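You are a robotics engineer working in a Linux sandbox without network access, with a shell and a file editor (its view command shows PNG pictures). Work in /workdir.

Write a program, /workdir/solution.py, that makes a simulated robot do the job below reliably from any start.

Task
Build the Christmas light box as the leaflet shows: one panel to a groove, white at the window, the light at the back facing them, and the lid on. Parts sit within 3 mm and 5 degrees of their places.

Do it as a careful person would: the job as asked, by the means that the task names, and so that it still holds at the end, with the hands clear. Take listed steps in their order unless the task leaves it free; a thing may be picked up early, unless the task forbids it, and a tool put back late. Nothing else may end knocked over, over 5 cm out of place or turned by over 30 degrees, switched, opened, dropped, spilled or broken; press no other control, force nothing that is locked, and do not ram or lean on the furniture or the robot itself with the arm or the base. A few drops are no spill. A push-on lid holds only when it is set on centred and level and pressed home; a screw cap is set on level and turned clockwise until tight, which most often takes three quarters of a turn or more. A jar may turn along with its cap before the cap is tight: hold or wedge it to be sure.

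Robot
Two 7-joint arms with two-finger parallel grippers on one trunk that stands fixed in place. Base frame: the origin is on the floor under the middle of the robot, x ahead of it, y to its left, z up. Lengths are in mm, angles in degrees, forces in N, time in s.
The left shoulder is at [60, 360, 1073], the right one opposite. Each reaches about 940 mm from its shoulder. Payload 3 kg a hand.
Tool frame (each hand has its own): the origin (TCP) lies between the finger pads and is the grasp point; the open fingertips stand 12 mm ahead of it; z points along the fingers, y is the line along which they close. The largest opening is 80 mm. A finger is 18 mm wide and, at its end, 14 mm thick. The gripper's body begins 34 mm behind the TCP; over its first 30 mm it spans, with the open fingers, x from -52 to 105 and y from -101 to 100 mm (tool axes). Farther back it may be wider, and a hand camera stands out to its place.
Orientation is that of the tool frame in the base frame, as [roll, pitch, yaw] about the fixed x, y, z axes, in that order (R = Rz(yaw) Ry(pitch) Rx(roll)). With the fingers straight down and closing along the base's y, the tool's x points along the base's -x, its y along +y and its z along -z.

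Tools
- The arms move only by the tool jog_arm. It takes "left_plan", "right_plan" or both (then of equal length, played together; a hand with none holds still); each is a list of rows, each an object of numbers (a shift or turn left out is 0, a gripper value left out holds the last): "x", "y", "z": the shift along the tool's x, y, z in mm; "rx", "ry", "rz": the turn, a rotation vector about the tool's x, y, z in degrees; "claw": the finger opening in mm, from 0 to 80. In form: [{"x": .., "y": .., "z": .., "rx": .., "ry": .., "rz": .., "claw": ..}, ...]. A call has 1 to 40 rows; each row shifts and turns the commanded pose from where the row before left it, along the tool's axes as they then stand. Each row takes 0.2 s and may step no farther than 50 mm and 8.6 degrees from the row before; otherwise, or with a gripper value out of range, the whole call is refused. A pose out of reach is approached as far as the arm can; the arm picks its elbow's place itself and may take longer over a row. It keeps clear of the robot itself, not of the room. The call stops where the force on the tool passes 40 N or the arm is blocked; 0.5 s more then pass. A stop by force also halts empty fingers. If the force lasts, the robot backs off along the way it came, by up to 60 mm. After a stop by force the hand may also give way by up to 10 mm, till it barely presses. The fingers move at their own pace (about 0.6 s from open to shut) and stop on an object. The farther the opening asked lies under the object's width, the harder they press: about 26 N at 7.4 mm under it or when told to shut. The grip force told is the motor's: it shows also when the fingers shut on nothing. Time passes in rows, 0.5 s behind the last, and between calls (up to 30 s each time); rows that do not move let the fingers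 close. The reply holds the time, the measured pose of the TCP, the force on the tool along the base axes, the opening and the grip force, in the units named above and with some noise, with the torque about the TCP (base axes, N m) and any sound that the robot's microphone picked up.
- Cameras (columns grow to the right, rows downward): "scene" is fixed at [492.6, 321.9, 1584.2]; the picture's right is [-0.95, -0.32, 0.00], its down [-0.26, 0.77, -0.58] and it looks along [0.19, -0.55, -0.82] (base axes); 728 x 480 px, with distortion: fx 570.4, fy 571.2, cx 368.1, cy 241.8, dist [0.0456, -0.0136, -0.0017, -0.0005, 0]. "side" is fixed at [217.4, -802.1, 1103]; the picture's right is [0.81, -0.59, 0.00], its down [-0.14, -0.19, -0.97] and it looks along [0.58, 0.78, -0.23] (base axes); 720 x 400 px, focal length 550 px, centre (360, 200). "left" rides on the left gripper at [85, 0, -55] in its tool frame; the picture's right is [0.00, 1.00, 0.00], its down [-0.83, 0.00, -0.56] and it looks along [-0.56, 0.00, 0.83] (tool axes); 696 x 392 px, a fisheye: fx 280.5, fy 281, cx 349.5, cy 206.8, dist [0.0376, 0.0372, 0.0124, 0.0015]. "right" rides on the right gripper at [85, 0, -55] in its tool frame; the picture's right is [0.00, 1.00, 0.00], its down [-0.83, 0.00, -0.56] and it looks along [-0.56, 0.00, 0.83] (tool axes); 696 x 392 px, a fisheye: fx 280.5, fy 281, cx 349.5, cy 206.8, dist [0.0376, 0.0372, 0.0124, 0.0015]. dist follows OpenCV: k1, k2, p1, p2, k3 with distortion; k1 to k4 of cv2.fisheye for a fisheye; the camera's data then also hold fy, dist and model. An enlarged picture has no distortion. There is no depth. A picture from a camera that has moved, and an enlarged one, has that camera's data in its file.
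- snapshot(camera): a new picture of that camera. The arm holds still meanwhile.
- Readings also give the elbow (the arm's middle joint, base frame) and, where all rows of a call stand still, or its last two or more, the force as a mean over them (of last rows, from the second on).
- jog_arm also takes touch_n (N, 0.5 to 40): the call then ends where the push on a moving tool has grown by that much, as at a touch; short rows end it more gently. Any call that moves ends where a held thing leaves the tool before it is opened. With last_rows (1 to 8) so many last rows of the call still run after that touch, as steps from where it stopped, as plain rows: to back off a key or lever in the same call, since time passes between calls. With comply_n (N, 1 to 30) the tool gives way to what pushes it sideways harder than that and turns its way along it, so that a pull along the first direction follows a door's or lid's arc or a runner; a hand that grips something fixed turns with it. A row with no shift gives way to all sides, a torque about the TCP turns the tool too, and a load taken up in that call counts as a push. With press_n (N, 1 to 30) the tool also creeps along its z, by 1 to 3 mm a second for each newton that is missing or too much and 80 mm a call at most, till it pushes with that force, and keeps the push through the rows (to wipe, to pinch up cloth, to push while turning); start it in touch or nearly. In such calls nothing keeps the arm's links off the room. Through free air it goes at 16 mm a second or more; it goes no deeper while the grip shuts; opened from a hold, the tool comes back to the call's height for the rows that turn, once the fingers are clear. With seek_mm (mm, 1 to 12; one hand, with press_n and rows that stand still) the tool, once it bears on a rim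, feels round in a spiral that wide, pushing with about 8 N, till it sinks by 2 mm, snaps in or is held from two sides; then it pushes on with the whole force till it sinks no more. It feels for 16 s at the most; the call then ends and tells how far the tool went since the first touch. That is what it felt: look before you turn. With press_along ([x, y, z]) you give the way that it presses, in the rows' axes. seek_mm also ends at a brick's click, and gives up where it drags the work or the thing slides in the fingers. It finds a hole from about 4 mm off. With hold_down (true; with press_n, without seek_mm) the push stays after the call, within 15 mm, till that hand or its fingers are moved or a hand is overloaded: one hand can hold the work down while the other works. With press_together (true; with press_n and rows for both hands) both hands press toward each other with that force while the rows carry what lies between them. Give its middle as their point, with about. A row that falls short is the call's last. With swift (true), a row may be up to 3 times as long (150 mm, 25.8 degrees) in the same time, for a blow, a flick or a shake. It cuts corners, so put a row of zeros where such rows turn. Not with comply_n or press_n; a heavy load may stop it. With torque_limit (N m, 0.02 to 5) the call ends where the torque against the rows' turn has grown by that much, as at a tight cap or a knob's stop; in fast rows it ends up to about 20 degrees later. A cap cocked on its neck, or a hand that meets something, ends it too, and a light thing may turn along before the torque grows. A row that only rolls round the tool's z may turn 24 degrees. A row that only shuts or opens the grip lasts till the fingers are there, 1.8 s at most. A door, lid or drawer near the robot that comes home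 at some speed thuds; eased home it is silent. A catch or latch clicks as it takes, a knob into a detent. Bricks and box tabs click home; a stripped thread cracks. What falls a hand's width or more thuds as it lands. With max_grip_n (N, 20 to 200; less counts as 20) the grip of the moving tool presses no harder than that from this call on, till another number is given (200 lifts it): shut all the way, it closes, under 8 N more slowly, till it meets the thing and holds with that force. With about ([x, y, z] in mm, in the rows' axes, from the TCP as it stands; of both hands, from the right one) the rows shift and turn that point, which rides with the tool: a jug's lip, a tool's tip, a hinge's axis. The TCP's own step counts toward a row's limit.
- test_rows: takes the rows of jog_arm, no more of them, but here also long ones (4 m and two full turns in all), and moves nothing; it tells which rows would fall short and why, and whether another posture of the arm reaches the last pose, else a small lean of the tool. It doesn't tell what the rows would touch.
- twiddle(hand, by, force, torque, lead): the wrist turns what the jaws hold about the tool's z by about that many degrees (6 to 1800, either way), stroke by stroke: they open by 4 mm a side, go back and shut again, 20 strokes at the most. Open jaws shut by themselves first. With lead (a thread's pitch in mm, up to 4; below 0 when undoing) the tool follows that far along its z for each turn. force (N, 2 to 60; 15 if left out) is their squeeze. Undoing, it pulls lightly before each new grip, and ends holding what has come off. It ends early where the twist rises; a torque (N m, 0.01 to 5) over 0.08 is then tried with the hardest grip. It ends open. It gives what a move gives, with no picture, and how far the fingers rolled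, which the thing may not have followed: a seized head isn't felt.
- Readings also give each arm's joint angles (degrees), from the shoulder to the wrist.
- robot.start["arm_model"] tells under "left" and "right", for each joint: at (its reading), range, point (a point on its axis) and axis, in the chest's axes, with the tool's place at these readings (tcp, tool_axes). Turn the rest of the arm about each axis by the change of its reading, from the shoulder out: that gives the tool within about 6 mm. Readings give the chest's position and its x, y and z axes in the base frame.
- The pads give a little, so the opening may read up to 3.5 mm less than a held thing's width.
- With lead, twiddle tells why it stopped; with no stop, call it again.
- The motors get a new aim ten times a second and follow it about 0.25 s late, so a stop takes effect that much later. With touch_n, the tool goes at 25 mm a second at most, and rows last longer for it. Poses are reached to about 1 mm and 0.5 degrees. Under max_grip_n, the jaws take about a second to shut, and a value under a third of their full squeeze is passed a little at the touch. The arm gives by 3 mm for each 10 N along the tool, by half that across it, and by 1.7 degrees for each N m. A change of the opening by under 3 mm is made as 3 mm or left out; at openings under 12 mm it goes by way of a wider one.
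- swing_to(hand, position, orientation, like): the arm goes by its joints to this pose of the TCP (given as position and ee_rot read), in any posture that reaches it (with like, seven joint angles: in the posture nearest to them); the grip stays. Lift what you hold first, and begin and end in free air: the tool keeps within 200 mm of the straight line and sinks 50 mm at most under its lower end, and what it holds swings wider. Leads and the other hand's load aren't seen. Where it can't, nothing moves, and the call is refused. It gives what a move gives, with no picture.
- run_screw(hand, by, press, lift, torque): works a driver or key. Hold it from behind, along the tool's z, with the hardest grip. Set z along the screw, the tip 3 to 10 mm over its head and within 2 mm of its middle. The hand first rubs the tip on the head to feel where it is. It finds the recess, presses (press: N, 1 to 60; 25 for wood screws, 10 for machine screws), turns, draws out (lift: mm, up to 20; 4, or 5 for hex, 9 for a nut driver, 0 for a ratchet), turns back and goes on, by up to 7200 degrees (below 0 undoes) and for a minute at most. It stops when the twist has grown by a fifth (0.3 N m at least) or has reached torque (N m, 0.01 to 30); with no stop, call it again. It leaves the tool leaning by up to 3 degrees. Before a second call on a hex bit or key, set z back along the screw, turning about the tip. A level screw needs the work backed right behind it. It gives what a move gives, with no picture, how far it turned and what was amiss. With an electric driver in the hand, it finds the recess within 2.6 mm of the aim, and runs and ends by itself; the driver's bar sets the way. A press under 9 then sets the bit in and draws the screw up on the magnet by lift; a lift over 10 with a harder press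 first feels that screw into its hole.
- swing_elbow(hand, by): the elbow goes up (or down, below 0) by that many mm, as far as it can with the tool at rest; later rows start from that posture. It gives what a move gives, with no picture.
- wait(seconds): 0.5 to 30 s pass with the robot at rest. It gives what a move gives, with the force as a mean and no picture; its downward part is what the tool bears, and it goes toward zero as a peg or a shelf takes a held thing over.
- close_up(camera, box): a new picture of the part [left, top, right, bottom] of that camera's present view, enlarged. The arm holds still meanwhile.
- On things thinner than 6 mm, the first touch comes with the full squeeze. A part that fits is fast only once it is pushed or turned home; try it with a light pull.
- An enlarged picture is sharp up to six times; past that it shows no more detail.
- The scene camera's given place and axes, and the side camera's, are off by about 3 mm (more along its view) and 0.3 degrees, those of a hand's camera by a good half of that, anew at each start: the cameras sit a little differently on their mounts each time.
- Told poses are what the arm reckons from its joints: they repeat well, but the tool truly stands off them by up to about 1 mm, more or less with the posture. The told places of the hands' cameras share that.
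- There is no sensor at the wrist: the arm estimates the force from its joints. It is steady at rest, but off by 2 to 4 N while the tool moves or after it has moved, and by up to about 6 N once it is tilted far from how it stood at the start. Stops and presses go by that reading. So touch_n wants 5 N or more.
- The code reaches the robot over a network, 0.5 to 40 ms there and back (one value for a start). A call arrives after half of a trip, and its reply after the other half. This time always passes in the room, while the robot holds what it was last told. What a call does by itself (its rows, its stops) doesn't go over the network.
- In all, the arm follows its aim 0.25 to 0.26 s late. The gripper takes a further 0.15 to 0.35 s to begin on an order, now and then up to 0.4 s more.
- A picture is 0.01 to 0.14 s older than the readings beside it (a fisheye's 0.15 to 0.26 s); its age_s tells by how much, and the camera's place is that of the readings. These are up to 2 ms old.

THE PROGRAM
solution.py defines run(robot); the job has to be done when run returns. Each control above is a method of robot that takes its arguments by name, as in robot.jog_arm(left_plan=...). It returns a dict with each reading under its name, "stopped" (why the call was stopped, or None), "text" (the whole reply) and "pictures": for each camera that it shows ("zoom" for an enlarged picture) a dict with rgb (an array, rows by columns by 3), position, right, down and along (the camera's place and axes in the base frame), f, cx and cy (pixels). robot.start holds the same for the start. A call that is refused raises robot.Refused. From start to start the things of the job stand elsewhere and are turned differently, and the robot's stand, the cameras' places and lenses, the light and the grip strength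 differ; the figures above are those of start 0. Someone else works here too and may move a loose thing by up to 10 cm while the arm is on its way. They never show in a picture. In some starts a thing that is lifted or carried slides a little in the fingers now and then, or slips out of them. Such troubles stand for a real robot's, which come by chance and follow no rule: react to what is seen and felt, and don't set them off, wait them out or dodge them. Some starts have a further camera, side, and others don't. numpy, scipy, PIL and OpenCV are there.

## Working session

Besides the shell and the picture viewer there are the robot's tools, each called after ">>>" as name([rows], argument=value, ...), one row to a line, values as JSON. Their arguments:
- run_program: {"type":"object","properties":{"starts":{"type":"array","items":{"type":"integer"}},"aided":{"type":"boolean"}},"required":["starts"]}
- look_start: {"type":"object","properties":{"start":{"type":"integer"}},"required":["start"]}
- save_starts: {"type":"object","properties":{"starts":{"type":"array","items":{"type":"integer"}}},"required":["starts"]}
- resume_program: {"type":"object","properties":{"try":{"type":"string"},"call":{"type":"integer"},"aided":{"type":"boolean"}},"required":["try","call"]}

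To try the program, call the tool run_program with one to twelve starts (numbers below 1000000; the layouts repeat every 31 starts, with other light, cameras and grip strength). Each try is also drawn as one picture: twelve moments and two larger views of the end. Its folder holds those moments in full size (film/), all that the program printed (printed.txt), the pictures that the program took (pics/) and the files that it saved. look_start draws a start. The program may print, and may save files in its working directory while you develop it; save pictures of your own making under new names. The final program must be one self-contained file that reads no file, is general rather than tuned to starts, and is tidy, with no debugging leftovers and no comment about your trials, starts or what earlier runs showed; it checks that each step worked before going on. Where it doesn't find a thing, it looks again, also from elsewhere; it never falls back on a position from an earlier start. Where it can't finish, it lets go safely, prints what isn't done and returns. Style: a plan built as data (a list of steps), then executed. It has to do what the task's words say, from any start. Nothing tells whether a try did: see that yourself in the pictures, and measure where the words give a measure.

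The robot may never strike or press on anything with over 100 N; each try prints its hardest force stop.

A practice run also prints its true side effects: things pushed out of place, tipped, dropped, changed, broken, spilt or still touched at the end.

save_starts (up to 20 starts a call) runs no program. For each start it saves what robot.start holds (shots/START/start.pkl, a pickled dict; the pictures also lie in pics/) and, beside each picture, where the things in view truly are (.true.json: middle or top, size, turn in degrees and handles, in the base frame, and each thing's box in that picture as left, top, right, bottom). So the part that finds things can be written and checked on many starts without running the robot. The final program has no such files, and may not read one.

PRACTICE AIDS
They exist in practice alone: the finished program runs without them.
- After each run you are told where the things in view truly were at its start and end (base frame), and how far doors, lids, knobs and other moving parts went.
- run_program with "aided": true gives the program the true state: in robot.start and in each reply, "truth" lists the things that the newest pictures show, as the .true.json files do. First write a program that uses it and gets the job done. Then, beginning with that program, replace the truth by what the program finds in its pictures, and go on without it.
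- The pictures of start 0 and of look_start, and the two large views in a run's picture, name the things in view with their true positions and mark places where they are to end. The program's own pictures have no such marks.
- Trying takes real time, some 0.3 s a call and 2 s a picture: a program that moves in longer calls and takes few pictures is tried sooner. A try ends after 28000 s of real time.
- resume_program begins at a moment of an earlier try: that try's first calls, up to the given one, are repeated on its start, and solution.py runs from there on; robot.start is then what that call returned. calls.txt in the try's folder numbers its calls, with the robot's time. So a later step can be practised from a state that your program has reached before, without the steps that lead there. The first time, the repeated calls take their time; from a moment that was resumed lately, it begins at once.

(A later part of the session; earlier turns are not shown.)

View /workdir/w/a.png

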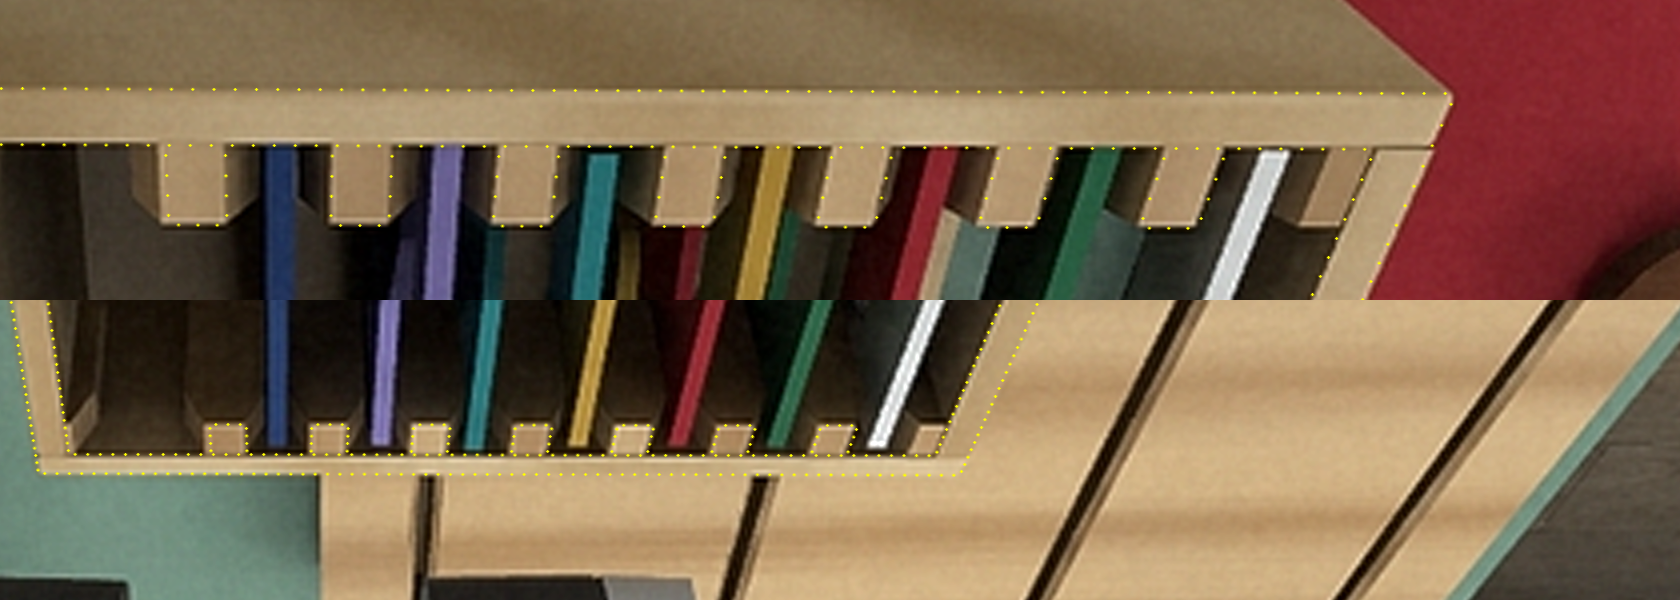

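```bash
cd /workdir; ls; ls dev; wc -l dev/*.py; cat dev/s1.py
```

```text
dev
pics
runs
shots
solution.py
start0
w
base.py
data.py
e1.py
e2.py
e3.py
e4.py
e5.py
e6_body.py
head.py
kin.py
lay.py
mont.py
ov.py
s1.py
t1.py
t2.py
vis.py
   31 dev/base.py
   13 dev/data.py
   18 dev/e1.py
   38 dev/e2.py
   33 dev/e3.py
  141 dev/e4.py
  101 dev/e5.py
   67 dev/e6_body.py
   64 dev/head.py
   16 dev/kin.py
   14 dev/lay.py
   11 dev/mont.py
    9 dev/ov.py
  356 dev/s1.py
   20 dev/t1.py
   13 dev/t2.py
   29 dev/vis.py
  974 total
"""Builds the Christmas light box: eight panels into their grooves, then the lid.

Lengths are in mm, angles in degrees. A flat pose is (x, y, yaw) on the table. In a thing's
own frame x runs along its width and y towards its back.
"""
from collections import namedtuple

import cv2
import numpy as np
from scipy import ndimage
from scipy.optimize import linear_sum_assignment
from scipy.spatial.transform import Rotation

# ---------------------------------------------------------------------------- the kit

TABLE_Z = 740.0
RIM_Z = 838.0
HALF_INSIDE = 62.5
PANEL_WIDTH, PANEL_HEIGHT = 124.0, 92.0
PANEL_TOP = 839.0                       # of a panel in its stand
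SLOTS = (-99.0, -33.0, 33.0, 99.0)      # along a stand

# A colour is (ln R/G, ln B/G), less that of the table.
WOOD, RED = (0.41, -0.15), (1.45, 0.28)

Panel = namedtuple("Panel", "name colour groove thickness")
PANELS = [                              # the leaflet's order, from the window to the back
    Panel("white snowman", (0.24, 0.10), -45.2, 2.0),
    Panel("green fir", (-0.55, -0.33), -33.2, 2.0),
    Panel("red cottage", (1.35, 0.20), -21.2, 2.0),
    Panel("gold deer", (0.51, -0.95), -9.2, 2.0),
    Panel("teal forest", (-0.70, 0.09), 2.8, 2.0),
    Panel("purple mountain", (0.35, 0.48), 14.8, 2.0),
    Panel("blue sky", (-0.20, 0.65), 26.8, 2.0),
    Panel("light", (0.19, 0.16), 43.4, 10.0),
]


def rectangle(width, depth):
    """The four sides of a rectangle about the origin."""
    corners = np.array([(1, 1), (-1, 1), (-1, -1), (1, -1)]) * (width / 2, depth / 2)
    return np.stack([corners, np.roll(corners, -1, 0)], 1)


def rib_lines():
    """The edges of the ribs' tops, which tell the case's front from its back."""
    lines = []
    for side in (-1, 1):
        root, tip = side * HALF_INSIDE, side * (HALF_INSIDE - 6)
        for panel in PANELS[:7]:
            near, far = panel.groove + 3.85, panel.groove + 8.15
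            lines += [[(root, near), (tip, near)], [(tip, near), (tip, far)], [(tip, far), (root, far)]]
    return np.array(lines)


Shape = namedtuple("Shape", "size top lines colour")
RIM = Shape((133, 112), RIM_Z, np.vstack([rectangle(133, 112), rectangle(125, 104)]), WOOD)
CASE = RIM._replace(lines=np.vstack([RIM.lines, rib_lines()]))
STAND = Shape((142, 240), 760.0, rectangle(142, 240), WOOD)
LID = Shape((141, 120), 752.0, rectangle(141, 120), RED)

# ---------------------------------------------------------------------------- geometry


def turn(vector):
    return Rotation.from_rotvec(np.asarray(vector, float), degrees=True).as_matrix()


def turn_between(first, second):
    """The rotation vector, in the first frame's axes, that leads to the second."""
    return Rotation.from_matrix(first.T @ second).as_rotvec(degrees=True)


def down(yaw, tilt=0.0):
    """Axes with z downward and x towards yaw; tilt lowers the +x side."""
    return turn([0, 0, yaw]) @ np.diag([1.0, -1.0, -1.0]) @ turn([0, -tilt, 0])


def yaw_of(axes):
    return np.degrees(np.arctan2(axes[1, 0], axes[0, 0]))


def wrap(angle, period=360.0):
    return (angle + period / 2) % period - period / 2


def on(pose, x, y, z):
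    """Points of a thing's own frame in the base frame; everything broadcasts."""
    c, s = np.cos(np.radians(pose[2])), np.sin(np.radians(pose[2]))
    return np.stack(np.broadcast_arrays(pose[0] + c * x - s * y, pose[1] + s * x + c * y, z), -1)


def along_lines(lines, spacing):
    """Evenly spread points on these lines, each with its line's direction."""
    points, directions = [], []
    for start, end in lines:
        length = np.linalg.norm(end - start)
        count = max(1, round(length / spacing))
        points.append(start + np.outer((np.arange(count) + 0.5) / count, end - start))
        directions.append(np.tile((end - start) / length, (count, 1)))
    return np.vstack(points), np.vstack(directions)


# ---------------------------------------------------------------------------- seeing


class View:
    """A picture from the hand's camera, with the hand as it stood."""

    def __init__(self, picture, position, axes, opening):
        self.image = cv2.GaussianBlur(np.asarray(picture["rgb"], np.float32), (0, 0), 0.7)
        self.origin = np.array(picture["position"], float)
        self.frame = np.array([picture[k] for k in ("right", "down", "along")], float)
        self.focal = np.array([picture["f"], picture.get("fy", picture["f"])])
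        self.centre = np.array([picture["cx"], picture["cy"]])
        self.fisheye = picture["dist"] if picture.get("model") == "fisheye" else None
        self.position, self.axes, self.opening = position, axes, opening
        self.clear = np.zeros(self.image.shape[:2], np.uint8)
        self.clear[4:-4, 4:-4] = 1
        if self.fisheye is not None:
            self.clear &= cv2.circle(np.zeros_like(self.clear), self.centre.astype(int), 335, 1, -1)

    def cover(self, outline):
        """Marks the part of the picture that a held thing hides."""
        polygon = [self.project(outline).round().astype(np.int32)]
        cv2.fillPoly(self.clear, polygon, 0)
        cv2.polylines(self.clear, polygon, True, 0, 9)

    def project(self, points):
        ray = (points - self.origin) @ self.frame.T
        if self.fisheye is None:
            scale = 1 / np.maximum(ray[..., 2], 1e-3)
        else:
            radius = np.hypot(ray[..., 0], ray[..., 1]) + 1e-9
            angle = np.arctan2(radius, ray[..., 2])
            scale = angle * np.polyval([*self.fisheye[::-1], 1], angle ** 2) / radius
        return ray[..., :2] * scale[..., None] * self.focal + self.centre

    def shows(self, points):
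        """Whether the points lie in the picture and are not behind the gripper."""
        pixels = np.clip(self.project(points), 0, np.array(self.clear.shape[::-1]) - 1).astype(int)
        inside = self.clear[pixels[..., 1], pixels[..., 0]] > 0
        eye = (self.origin - self.position) @ self.axes
        ray = (points - self.origin) @ self.axes
        hit = eye + ray * ((10 - eye[0]) / np.minimum(ray[..., :1], -1e-6))    # on the fingers' flank
        finger = (hit[..., 2] < 16) & (np.abs(hit[..., 1]) < self.opening / 2 + 20 + np.maximum(0, -hit[..., 2]))
        return inside & ~finger & (hit[..., 2] > -26)

    def read(self, pixels):
        flat = pixels.reshape(-1, pixels.shape[-2], 2).astype(np.float32)
        colours = cv2.remap(self.image, flat, None, cv2.INTER_LINEAR, borderMode=cv2.BORDER_REPLICATE)
        return colours.reshape(*pixels.shape[:-1], 3)

    def colours(self, points):
        return self.read(self.project(points))


def chroma(colours):
    logs = np.log(colours + 2)
    return logs[..., ::2] - logs[..., 1:2]


def likeness(colours, table, colour, spread=0.12):
    """From 0 to 1: how well these pixels match one of the kit's colours."""
    miss = np.linalg.norm(chroma(colours) - table - colour, axis=-1)
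    return np.exp(-0.5 * (miss / (spread + 0.15 * np.linalg.norm(colour))) ** 2)


def level_grid(centre, half, step, z):
    xs, ys = (centre[i] + step * np.arange(-round(half[i] / step), round(half[i] / step) + 1) for i in (0, 1))
    return np.stack(np.broadcast_arrays(xs[:, None], ys, z), -1)


def table_colour(views, centre, half):
    """The chroma of the green table top in this light."""
    grid = level_grid(centre, half, 5, TABLE_Z)
    seen = np.vstack([chroma(view.colours(grid))[view.shows(grid)] for view in views])
    return np.median(seen[(seen[:, 0] < -0.08) & (seen[:, 0] > -0.45) & (seen[:, 1] < 0.05)], 0)


def search(views, shape, centre, half, yaws, step, table=None):
    """Scores every place within half of centre by how well the shape's top edges fit the views.

    With the table's colour given, the shape's own colour counts as well. Returns the
    best flat pose at each place, and its score.
    """
    reach = round((np.hypot(*shape.size) / 2 + 14) / step)
    grid = level_grid(centre, np.array(half) + reach * step, step, shape.top)
    field, count = np.zeros((*grid.shape[:2], 3), np.float32), np.zeros(grid.shape[:2], np.float32)
    for view in views:
        colours, shown = view.colours(grid), view.shows(grid)
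        dx, dy = np.gradient(np.sqrt(colours), axis=(0, 1))
        doubled = np.stack([(dx * dx - dy * dy).sum(-1), 2 * (dx * dy).sum(-1)], -1)   # twice the edge's angle
        strength = np.linalg.norm(doubled, axis=-1, keepdims=True) + 1e-9
        field[..., :2] += doubled / (strength + 0.3 * np.sqrt(strength * step)) * shown[..., None]
        if table is not None:
            field[..., 2] += likeness(colours, table, shape.colour) * shown
        count += shown
    field /= np.maximum(count, (len(views) + 1) / 2)[..., None]

    points, directions = along_lines(shape.lines, step / 2)
    within, beyond = (along_lines(rectangle(*np.add(shape.size, more)), step / 2)[0] for more in (-6, 16))
    scores = []
    for yaw in yaws:
        kernel = np.zeros((2 * reach + 1, 2 * reach + 1, 3), np.float32)
        normal = 2 * (np.arctan2(directions[:, 1], directions[:, 0]) + np.radians(yaw + 90))
        for channel, spots, weight in ((0, points, np.cos(normal)), (1, points, np.sin(normal)),
                                       (2, within, 0.7), (2, beyond, -0.7)):
            cells = np.round(on((0, 0, yaw), *spots.T, 0) / step).astype(int) + reach
            np.add.at(kernel, (cells[:, 0], cells[:, 1], channel), weight / len(spots))
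        scores.append(cv2.matchTemplate(field, kernel, cv2.TM_CCORR))
    poses = grid[reach:-reach, reach:-reach].copy()
    poses[..., 2] = np.asarray(yaws)[np.argmax(scores, 0)]
    return poses.reshape(-1, 3), np.max(scores, 0).ravel()


def nearest_edges(view, points, directions, reach):
    """For each point of an outline, the picture's strongest edge across it within reach pixels.

    Returns the pixels found, the outline's normals there and a weight from 0 to 1.
    """
    pixels = view.project(points)
    tangents = view.project(points + 0.1 * directions) - pixels
    tangents /= np.linalg.norm(tangents, axis=-1, keepdims=True) + 1e-12
    normals = tangents[:, ::-1] * (1, -1)
    offsets = np.arange(-reach - 1, reach + 1.1, 0.5)
    across = pixels[:, None] + offsets[:, None] * normals[:, None]
    profile = sum(view.read(across + shift * tangents[:, None]) for shift in (-1, 0, 1)) / 3
    slope = np.linalg.norm(profile[:, 2:] - profile[:, :-2], axis=-1)
    before, peak, after = slope[:, :-2], slope[:, 1:-1], slope[:, 2:]
    merit = peak * (peak >= before) * (peak >= after) * np.exp(-(offsets[2:-2] / reach) ** 2)
    best = (np.arange(len(points)), merit.argmax(1))
    bend = np.maximum(2 * peak - before - after, 1e-6)[best]
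    offset = offsets[2:-2][best[1]] + 0.25 * np.clip((after - before)[best] / bend, -1, 1)
    weight = np.clip((peak[best] - 2) / 4, 0, 1) * (merit[best] > 0)
    return pixels + offset[:, None] * normals, normals, weight


def adjust(misses, weight, values, guess, doubt):
    """Robust least squares: brings misses(values), in pixels, to zero near the guess."""
    for scale in (2.0, 1.0, 0.6, 0.6):
        miss = misses(values)
        slopes = np.stack([(misses(values + 1e-3 * unit) - miss) / 1e-3 for unit in np.diag(doubt)], 1)
        weighted = slopes.T * weight / (1 + (miss / scale) ** 2)
        values = values - doubt * np.linalg.solve(weighted @ slopes + np.eye(len(values)),
                                                  weighted @ miss + (values - guess) / doubt)
    return values


Sighting = namedtuple("Sighting", "pose z share")     # flat pose, height of the top, share of the edges that fit


def fit_top(views, shape, pose, z, slant=0.3):
    """Fits the shape's top edges to the views; the top may slant by about that many degrees."""
    spots, directions = along_lines(shape.lines, 2.0)
    guess = values = np.array([*pose, z, 0, 0], float)
    doubt = np.array([5, 5, 3, 4, slant, slant])

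    def place(v):
        return on(v, *spots.T, v[3] + spots @ np.radians(v[4:]))

    for reach in (4, 3, 2, 2):
        points = place(values)
        found = [nearest_edges(view, points, on((0, 0, values[2]), *directions.T, 0), reach) for view in views]
        shown = np.concatenate([view.shows(points) for view in views])
        weight = np.concatenate([edges[2] for edges in found]) * shown

        def misses(v):
            return np.concatenate([((view.project(place(v)) - pixels) * normals).sum(1)
                                   for view, (pixels, normals, _) in zip(views, found)])

        values = adjust(misses, weight, values, guess, doubt)
    share = (weight * (np.abs(misses(values)) < 0.8)).sum() / max(shown.sum(), 0.3 * len(shown))
    return Sighting(values[:3], values[3], share)


def track(views, shape, pose, half=10, swing=4):
    """Finds the shape near where it was last seen. The camera's mount is not exact, so three heights are tried."""
    sightings = []
    for z in shape.top + np.array([-3, 0, 3]):
        poses, scores = search(views, shape._replace(top=z), pose, (half, half),
                               pose[2] + np.arange(-swing, swing + 0.1), 0.7)
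        sightings.append(fit_top(views, shape, poses[scores.argmax()], z))
    return max(sightings, key=lambda sighting: sighting.share)


def box_outline(view, centre, axes, size):
    """The edges that bound a box in this view, as lines in the box's own frame."""
    corners = np.array([(x, y, z) for x in (-.5, .5) for y in (-.5, .5) for z in (-.5, .5)]) * size
    pixels = view.project(centre + corners @ axes.T).astype(np.float32)
    hull = corners[cv2.convexHull(pixels, returnPoints=False).ravel()]
    return np.stack([hull, np.roll(hull, -1, 0)], 1)


def strip_end(view, end, inner):
    """The pixel where the colour first changes on the way out from inner past the strip's end."""
    tip, root = view.project(np.array([end, inner]))
    way = (tip - root) / np.linalg.norm(tip - root)
    path = tip + np.arange(-40, 30, 0.5)[:, None] * way
    profile = view.read(path + np.array([-1, 0, 1])[:, None, None] * way[::-1] * (1, -1)).mean(0)
    slope = np.linalg.norm(profile[2:] - profile[:-2], axis=1)
    limit = max(6, 4 * np.median(slope[:30]))
    first = np.argmax(slope > limit)
    peak = first + slope[first:first + 6].argmax()
    return path[peak + 1], way, float(slope[peak] > limit)


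def fit_held_panel(view, panel, centre, axes, foot_seen=True, far=1):
    """Fits the outline of the held panel, which the hand's camera sees edge-on as a strip.

    The strip's sides give the place across it and, by the kink at the near top corner, one
    measure along it; its two ends settle the rest. Returns centre, axes and the share that fits.
    """
    size = np.array([PANEL_WIDTH, panel.thickness, PANEL_HEIGHT])
    top = centre - axes[:, 2] * size[2] / 2
    doubt = np.array([3, 2, 4, 1, 3, 1, 0.02, 0.1])      # shift, turn, thickness (share), blur (pixels)
    ends = np.array([(-0.5, 0, -0.5), (0.5, 0, 0.5)])[:1 + foot_seen] * size
    corner = np.array([0.5, 0, -0.5]) * size

    def pose(v):
        turned = axes @ turn(v[3:6])
        return top + axes @ v[:3] + turned[:, 2] * size[2] / 2, turned

    def place(v, spots):
        middle, turned = pose(v)
        return middle + spots * (1, 1 + v[6], 1) @ turned.T

    def sides(v):
        lines = box_outline(view, *pose(v), size)
        spots, directions = along_lines(lines[lines[:, 0, 1] == lines[:, 1, 1]], 0.25)
        rows = view.project(place(v, spots))[:, 1] // 2
        keep = (np.diff(rows, prepend=0) != 0) & (np.linalg.norm(spots - ends[0], axis=1) > 12)
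        keep &= np.linalg.norm(spots - size * (0.5, 0, 0.5), axis=1) > (10 if foot_seen else 35)
        keep &= np.linalg.norm((spots - corner)[:, ::2], axis=1) > panel.thickness / 4
        return spots[keep], directions[keep]

    def contrast(v):
        pixels = view.project(place(v, sides(v)[0]))
        return np.minimum(np.linalg.norm(view.read(pixels + (1, 0)) - view.read(pixels - (1, 0)), axis=1), 25).mean()

    values = max((np.array([0, y, z, lean, 0, 0, 0, 0]) for y in np.arange(-3.6, 3.7, 0.2)
                  for z in (-3, 0, 3, 7) for lean in (-0.5, 0, 0.5)), key=contrast)
    for reach in (4, 3, 2, 2, 1.5):
        spots, directions = sides(values)
        pixels, normals, weight = nearest_edges(view, place(values, spots), directions @ pose(values)[1].T, reach)
        tips = [strip_end(view, *place(values, np.array([end, corner]))) for end in ends]
        trust = np.array([tip[2] for tip in tips]) * (reach < 4) * np.array([far, 10])[:len(ends)]

        def misses(v):
            beside = ((view.project(place(v, spots)) - pixels) * normals).sum(1)
            beyond = [(pixel - tip[0]) @ tip[1] for pixel, tip in zip(view.project(place(v, ends)), tips)]
            return np.append(beside + v[7] * np.sign(normals[:, 0] * spots[:, 1]), np.divide(beyond, 10))

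        values = adjust(misses, np.append(weight, 50 * trust), values, np.zeros(8), doubt)
    view.cover(place(values, box_outline(view, *pose(values), size)[:, 0]))
    return *pose(values), np.mean(weight * (np.abs(misses(values)[:len(spots)]) < 0.8)), values, misses(values)[-2:] * 10
```

```bash
cd /workdir; cat dev/head.py; cat dev/e6_body.py
```

```text
import numpy as np, cv2, json, pickle
from scipy.spatial.transform import Rotation as Rot
np.set_printoptions(precision=2,suppress=True,linewidth=200)
SH=np.array([60,-360,1073.])
def rotv(v): return Rot.from_rotvec(np.asarray(v,float),degrees=True).as_matrix()
def rpy(a): return Rot.from_euler('xyz',a,degrees=True).as_matrix()
def down(yaw,tilt=0):
    c,s=np.cos(np.radians(yaw)),np.sin(np.radians(yaw))
    return np.array([[c,s,0],[s,-c,0],[0,0,-1.]])@rotv([0,-tilt,0])
def loc(o,x,y,z):
    c,s=np.cos(np.radians(o[2])),np.sin(np.radians(o[2]))
    return np.array([o[0]+c*x-s*y,o[1]+s*x+c*y,z])
def margin(p,R):
    w=p-207*R[:,2]-SH; a=w@R[:,2]
    return 719.4-np.hypot(np.sqrt(w@w-a*a)-88,a)
def unwrap(yaw,p):
    phi=np.degrees(np.arctan2(p[1]-SH[1],p[0]-SH[0]))
    return (yaw-phi-45)%360+45+phi
class Arm:
    def __init__(s,robot,h): s.robot=robot;s.h=h;s.r=robot.start
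    @property
    def p(s): return np.array(s.r[s.h+'_position'],float)
    @property
    def R(s): return rpy(s.r[s.h+'_ee_rot'])
    @property
    def w(s): return s.r[s.h+'_width']
    def jog(s,rows,**k):
        for i in range(0,len(rows),40):
            r=s.robot.jog_arm(**{s.h+'_plan':rows[i:i+40]},**k); s.r=r
            if r['stopped']: print('STOP',r['stopped'],s.p,r[s.h+'_contact_force']);break
        extra=[l for l in r['text'].split('\n') if not l.startswith(('left','right','time','chest'))]
        if extra: print('TEXT',extra)
        return r
    def rows(s,way,step,turn):
        p0,R0=s.p,s.R;out=[]
        for p1,R1 in way:
            rv=Rot.from_matrix(R0.T@R1).as_rotvec(degrees=True)
            n=max(1,int(np.ceil(np.linalg.norm(p1-p0)/step)),int(np.ceil(np.linalg.norm(rv)/turn)))
            R=R0
            for i in range(n):
                d=R.T@(p1-p0)/n
                out.append(dict(zip(('x','y','z','rx','ry','rz'),map(float,[*d,*(rv/n)]))));R=R@rotv(rv/n)
            p0,R0=p1,R1
        return out
    def go(s,way,step=40,turn=8,claw=None,still=0,**k):
        rows=s.rows([(np.array(p,float),R) for p,R in way],step,turn)
        if claw is not None: rows[0]['claw']=claw
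        r=s.jog(rows+[dict(x=0)]*still,**k)
        e=s.p-way[-1][0]
        if np.abs(e).max()>2.5: print('ERR',e,way[-1][0],r[s.h+'_joint angles'])
        return r
    def travel(s,p,R,safe,step=40,**k):
        p=np.array(p,float);p0,R0=s.p,s.R
        y0=unwrap(np.degrees(np.arctan2(R0[1,0],R0[0,0])),p0);y1=unwrap(np.degrees(np.arctan2(R[1,0],R[0,0])),p)
        a=np.array([*p0[:2],max(p0[2],safe)]);b=np.array([*p[:2],max(p[2],safe)])
        t0=Rot.from_matrix(down(y0).T@R0).as_rotvec(degrees=True);t1=Rot.from_matrix(down(y1).T@R).as_rotvec(degrees=True)
        n=max(1,int(np.ceil(np.linalg.norm(b-a)/step)),int(np.ceil(np.hypot(y1-y0,np.linalg.norm(t1-t0))/7.5)))
        way=[(a,R0)] if a[2]>p0[2]+1 else []
        way+=[(a+(b-a)*f,down(y0+(y1-y0)*f)@rotv(t0+(t1-t0)*f)) for f in np.arange(1,n+1)/n]
        if b[2]>p[2]: way.append((p,R))
        return s.go(way,step=step+.5,**k)
    def claw(s,w): return s.jog([dict(claw=w)])
ORDER=['white','green','red cottage','gold deer','teal','purple','blue','light panel']
GROOVE=[-45.2+12*k for k in range(7)]+[43.4]
def proj(p,X):
    M=np.array([p['right'],p['down'],p['along']],float);c=(np.asarray(X,float)-p['position'])@M.T
    r=np.hypot(c[...,0],c[...,1])+1e-9; t=np.arctan2(r,c[...,2]); t2=t*t;k=p['dist']
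    s=t*(1+t2*(k[0]+t2*(k[1]+t2*(k[2]+t2*k[3]))))/r
    return np.stack([p['f']*c[...,0]*s+p['cx'],p['fy']*c[...,1]*s+p['cy']],-1)
def run(robot):
    import builtins
    out=open('notes.txt','w')
    global print
    print=lambda *a:(builtins.print(*a,file=out),out.flush())
    A=Arm(robot,'right');L=Arm(robot,'left');T={};LOG=[]
    def note(r,tag):
        for t in r['truth']:
            n=t['name']
            if n=='slotted stand': n+=' L' if t['centre'][1]>-170 else ' R'
            T[n]=t
        LOG.append(dict(tag=tag,truth=list(T.values()),r={k:v for k,v in A.r.items() if k not in('pictures','truth','text','arm_model')}))
        json.dump(LOG,open('log.json','w'),default=lambda a:a.tolist());return r
    def snap(tag,cam='right'): return note(robot.snapshot(camera=cam),tag)['pictures'][cam]
    def zoom(tag,box): note(robot.close_up(camera='right',box=box),tag)
    def th(n):
        for t in A.r.get('truth',[]):
            if t['name'].startswith(n) and A.r['time']>LOG[-1]['r']['time']: return t
        return next(t for k,t in T.items() if k.startswith(n))
    def ob(n): t=th(n);return np.array([*t['centre'][:2],t['yaw']])
    def show(n): t=th(n);print('   ',t['name'],t['centre'],t['yaw'],t['tilt'])
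    note(robot.start,'start')
    if L.p[1]<450: L.go([([L.p[0],L.p[1],1100],L.R),([430,540,1100],down(180))])
    for p,t in (([640,-380,1080],-18),([640,-170,1080],-18),([620,30,1080],-18),([720,20,1060],0),([750,-170,1060],0),([750,-380,1060],0)):
        A.travel(p,down(180,t),1060,still=1);pic=snap('survey')
    c=ob('light box case');show('light box case');show('red light')
    A.travel([min(c[0]+10,815),c[1],1030],down(180),1030,still=1);pic=snap('case top')
    q=proj(pic,[loc(c,a,b,838) for a in(-80,80) for b in(-70,70)]);zoom('case zoom',[int(v) for v in(*q.min(0).clip(0),*np.minimum(q.max(0),[696,392]))])
    n=int(c[0]+c[1]+c[2]);done=0
    for k in [(n+3*i)%8 for i in range(8)]:
        name=ORDER[k];o=ob(name);c=ob('light box case')
        o[:2]=loc(o,0,2.5*(k<7),0)[:2]
        if margin(loc(o,0,0,930),down(o[2],10))<6 or margin(loc(c,0,GROOVE[k],935),down(c[2],13))<6 or not 88<unwrap(c[2],c)<330: continue
        R=down(o[2],10);A.travel(loc(o,0,0,880),R,900,claw=36,still=1);snap('pick hover '+name)
        o2=ob(name);o2[:2]=loc(o2,0,2.5*(k<7),0)[:2]
        if np.abs(o2-o).max()>4: print('MOVED',name,o,o2);o=o2;R=down(o[2],10);A.go([(loc(o,0,0,880),R)])
        A.go([(loc(o,0,0,830),R)],step=20);A.claw(0);pg,Rg=A.p,A.R
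        top=Rg.T@(loc(o,0,0,839)-pg);Rp=Rg.T@down(o[2])
        A.go([(pg+[0,0,25],Rg),(pg+[0,0,112],Rg)],step=25)
        def tool(c,x,z,roll):
            Q=down(c[2],roll);R=Q@Rp.T
            return loc(c,62+x,GROOVE[k],838+z)-Q@[62,0,92]-R@top,R
        if A.w>.6:A.travel(*tool(c,-2.5,10,4),942,step=30,still=1)
        zoom('hover '+name,[200,40,500,392]);t=th(name);print(name,'rel',A.R.T@(np.array(t['centre'])-A.p),t['tilt'],A.w)
        if A.w<.6: print('LOST');show(name);snap('lost');A.claw(36);continue
        c=ob('light box case')
        A.go([tool(c,-2.5,-3.8,4),tool(c,1,-3.8,4),tool(c,1.5,-11,4),tool(c,1.5,-13,0),tool(c,1.5,-18,0)],step=4,turn=2,touch_n=8)
        if A.r['stopped']: zoom('stuck '+name,[200,40,500,392]);return
        p=A.p;A.go([([p[0],p[1],854],A.R)],step=15);A.claw(16);A.go([(A.p+[0,0,80],A.R)],still=1);snap('placed '+name);show(name)
        done+=1
        if done==3: break
    o=ob('red light box lid');c=ob('light box case');d=(c[2]-o[2]+90)%180-90
    if margin(loc(c,0,0,900),down(180+d))<4: print('lid far');return
    A.travel(loc(c,0,0,950),down(180+d),950,claw=50,still=1);snap('case for lid')
    R=down(180);A.travel(loc(o,0,0,900),R,900,still=1);snap('lid hover')
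    o2=ob('red light box lid')
    if np.abs(o2-o).max()>3: print('LID MOVED',o,o2);o=o2;d=(c[2]-o[2]+90)%180-90
    A.go([(loc(o,0,0,860),R),(loc(o,0,0,800),R)],step=30);A.go([(loc(o,0,0,767),R)],step=20,touch_n=10);A.claw(0);pg=A.p;print('lid w',A.w,pg);show('red light')
    A.go([(pg+[0,0,115],R)],step=20);R=down(180+d)
    A.travel(loc(c,0,0,880),R,882,still=1);snap('lid over');show('red light box lid');show('light box case')
    A.go([(loc(c,0,0,845),R)],step=3,touch_n=8);print('lid z',A.p,A.r['right_contact_force']);show('red light')
    A.claw(50);A.go([(A.p+[0,0,100],R)],still=1);snap('lid on');show('red light box lid');show('light box case')
```

```bash
cd /workdir; cat dev/data.py dev/t1.py dev/t2.py dev/ov.py dev/lay.py dev/mont.py; ls runs; ls w | head -50; ls runs/009_start0 runs/009_start0/pics | head -70
```

```text
import json,glob,numpy as np,cv2
def loadpic(f):
    p=json.load(open(f[:-4]+'.json')); p['rgb']=cv2.imread(f)[:,:,::-1].copy(); p['file']=f; return p
def entries(run):
    L=json.load(open(f'/workdir/runs/{run}/log.json'))
    fs=[f for f in sorted(glob.glob(f'/workdir/runs/{run}/pics/*.png')) if '/000_' not in f]
    for f,l in zip(fs,L[1:]): l['file']=f
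    return L[1:]
def th(e,n): return next((t for t in e['truth'] if t['name'].startswith(n)),None)
def ob(e,n):
    t=th(e,n);return None if t is None else np.array([*t['centre'][:2],t['yaw']])
def stands(e): return [np.array([*t['centre'][:2],t['yaw']]) for t in e['truth'] if t['name']=='slotted stand' and t['centre'][1]<250]
RUNS=[f'009_start{n}' for n in (0,2,3,5,7,8,11,12,15,16,19,21)]
import sys,time;sys.path.insert(0,'dev')
from data import *
from s1 import *
np.set_printoptions(precision=2,suppress=True,linewidth=200)
def view(e):
    r=e['r'];return View(loadpic(e['file']),np.array(r['right_position']),Rotation.from_euler('xyz',r['right_ee_rot'],degrees=True).as_matrix(),r['right_width'])
def err(a,b,per=180): d=a-b;d[2]=wrap(d[2],per);return d
if __name__=='__main__':
  for r in RUNS:
    E=entries(r);S=[e for e in E if e['tag']=='survey'];e=S[-1];V=[view(x) for x in S];t0=time.time()
    C,H=(730,-170),(220,370);tb=table_colour(V,C,H);out=[]
    for shape,n,tr,yaws in((STAND,2,stands(e),np.arange(-180,0,2)),(LID,1,[ob(e,'red light')],np.arange(0,180,3)),(RIM,1,[ob(e,'light box case')],np.arange(0,180,2))):
        P,s=search(V,shape,C,H,yaws,2,tb);txt=''
        for i in range(n+1):
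            j=s.argmax();p=P[j];sc=s[j];s=np.where(np.linalg.norm(P[:,:2]-p[:2],axis=1)<(130 if n==2 else 25),-1,s)
            if i==n: txt+='next %.2f'%sc;break
            q,z,sh=fit_top(V,shape,p,shape.top);t=min(tr,key=lambda o:np.hypot(*(o-q)[:2]))
            txt+='%.2f %s z%.1f f%.2f '%(sc,err(q,t).round(1),z,sh)
        out.append(txt)
    print(r[9:],'%.1fs'%(time.time()-t0),*out,sep=' | ')
from t1 import *
from mont import mont
for r in RUNS+['007_start1']:
    for e in entries(r):
        if e['tag'].split()[0]=='hover':
            v=view(e);name=e['tag'][6:];pn=next(p for p in PANELS if p.name[:3]==name[:3]);t0=time.time()
            off,dep=(25,2) if r[:3]=='007' else (0,9)
            Q=v.axes@turn([0,10,0]);c=v.position+Q@[-off,0,46-dep]
            c2,Q2,sh,val,m=fit_held_panel(v,pn,c,Q)
            c3,Q3,_,val3,m3=fit_held_panel(view(e),pn,c,Q,far=0)
            co=ob(e,'light box case');p,z,f=track([v],CASE,co+[3,-3,1.5])
            t=th(e,name);rel=Q.T@((c2-[p[0],p[1],z])-(np.array(t['centre'])-[co[0],co[1],838]))
            print(r[9:].ljust(2),name[:5].ljust(5),val[[0,1,2,4,6,7]],'%.2f'%sh,m.round(1),'nofar',(val3-val)[[2,4]].round(1),'| case',err(p,co).round(1),'%.1f %.2f'%(z-838,f),'| rel',rel.round(1),'tilt %.1f'%np.degrees(np.arccos(-Q2[2,2])),t['tilt'],'%.1fs'%(time.time()-t0))
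from t1 import *
from mont import mont
def draw(v,file,items,s=2,crop=None):
    im=cv2.resize(cv2.imread(file),None,fx=s,fy=s,interpolation=cv2.INTER_CUBIC);im=np.clip(im*1.3,0,255).astype(np.uint8)
    for pts,col in items:
        for (x,y),ok in zip((v.project(pts)+.5)*s-.5,v.shows(pts)):
            if abs(x)<5000 and abs(y)<5000: cv2.circle(im,(int(x*16),int(y*16)),14,col if ok else (255,0,255),-1,cv2.LINE_AA,4)
    return im if crop is None else im[crop[1]*s:crop[3]*s,crop[0]*s:crop[2]*s]
def top(shape,p,z,sp=2.5): return on(p,*along_lines(shape.lines,sp)[0].T,z)
import json,glob,numpy as np
def layout(n):
    T={}
    for f in glob.glob(f'/workdir/shots/{n}/pics/*.true.json'):
        for t in json.load(open(f))['things']:
            k=t['name']
            if k=='slotted stand':
                if t['centre'][1]>250: continue
                k+=' L' if t['centre'][1]>-170 else ' R'
            T[k]=t
    return T
def ob(T,n):
    t=next((t for k,t in T.items() if k.startswith(n)),None)
    return None if t is None else np.array([*t['centre'][:2],t['yaw']])
import sys,cv2,numpy as np
def mont(fs,out,cols=2):
    ims=[cv2.imread(f) if isinstance(f,str) else f for f in fs]
    H=max(i.shape[0] for i in ims);W=max(i.shape[1] for i in ims)
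    rows=(len(ims)+cols-1)//cols
    M=np.zeros((H*rows,W*cols,3),np.uint8)
    for k,i in enumerate(ims):
        r,c=divmod(k,cols);M[r*H:r*H+i.shape[0],c*W:c*W+i.shape[1]]=i
        if isinstance(fs[k],str): cv2.putText(M,fs[k].split('/')[-1][:-4],(c*W+3,r*H+14),0,.45,(0,255,255),1)
    cv2.imwrite(out,M)
if __name__=='__main__': mont(sys.argv[3:],sys.argv[1],int(sys.argv[2]))
003_start0
004_start1
005_start4
006_start1
007_start1
007_start17
008_start17
008_start18
008_start20
008_start32
008_start48
008_start7
009_start0
009_start11
009_start12
009_start15
009_start16
009_start19
009_start2
009_start21
009_start3
009_start5
009_start7
009_start8
a.png
b.png
m0.png
m12.png
m18.png
m6.png
runs/009_start0:
calls.txt
film
film.png
log.json
notes.txt
pics
printed.txt
solution.py

runs/009_start0/pics:
000_left.json
000_left.png
000_right.json
000_right.png
000_scene.json
000_scene.png
000_side.json
000_side.png
004_right.json
004_right.png
006_right.json
006_right.png
008_right.json
008_right.png
011_right.json
011_right.png
013_right.json
013_right.png
015_right.json
015_right.png
018_right.json
018_right.png
019_zoom.json
019_zoom.png
021_right.json
021_right.png
027_zoom.json
027_zoom.png
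033_right.json
033_right.png
036_right.json
036_right.png
042_zoom.json
042_zoom.png
048_right.json
048_right.png
050_right.json
050_right.png
056_zoom.json
056_zoom.png
062_right.json
062_right.png
065_right.json
065_right.png
067_right.json
067_right.png
075_right.json
075_right.png
080_right.json
080_right.png
```

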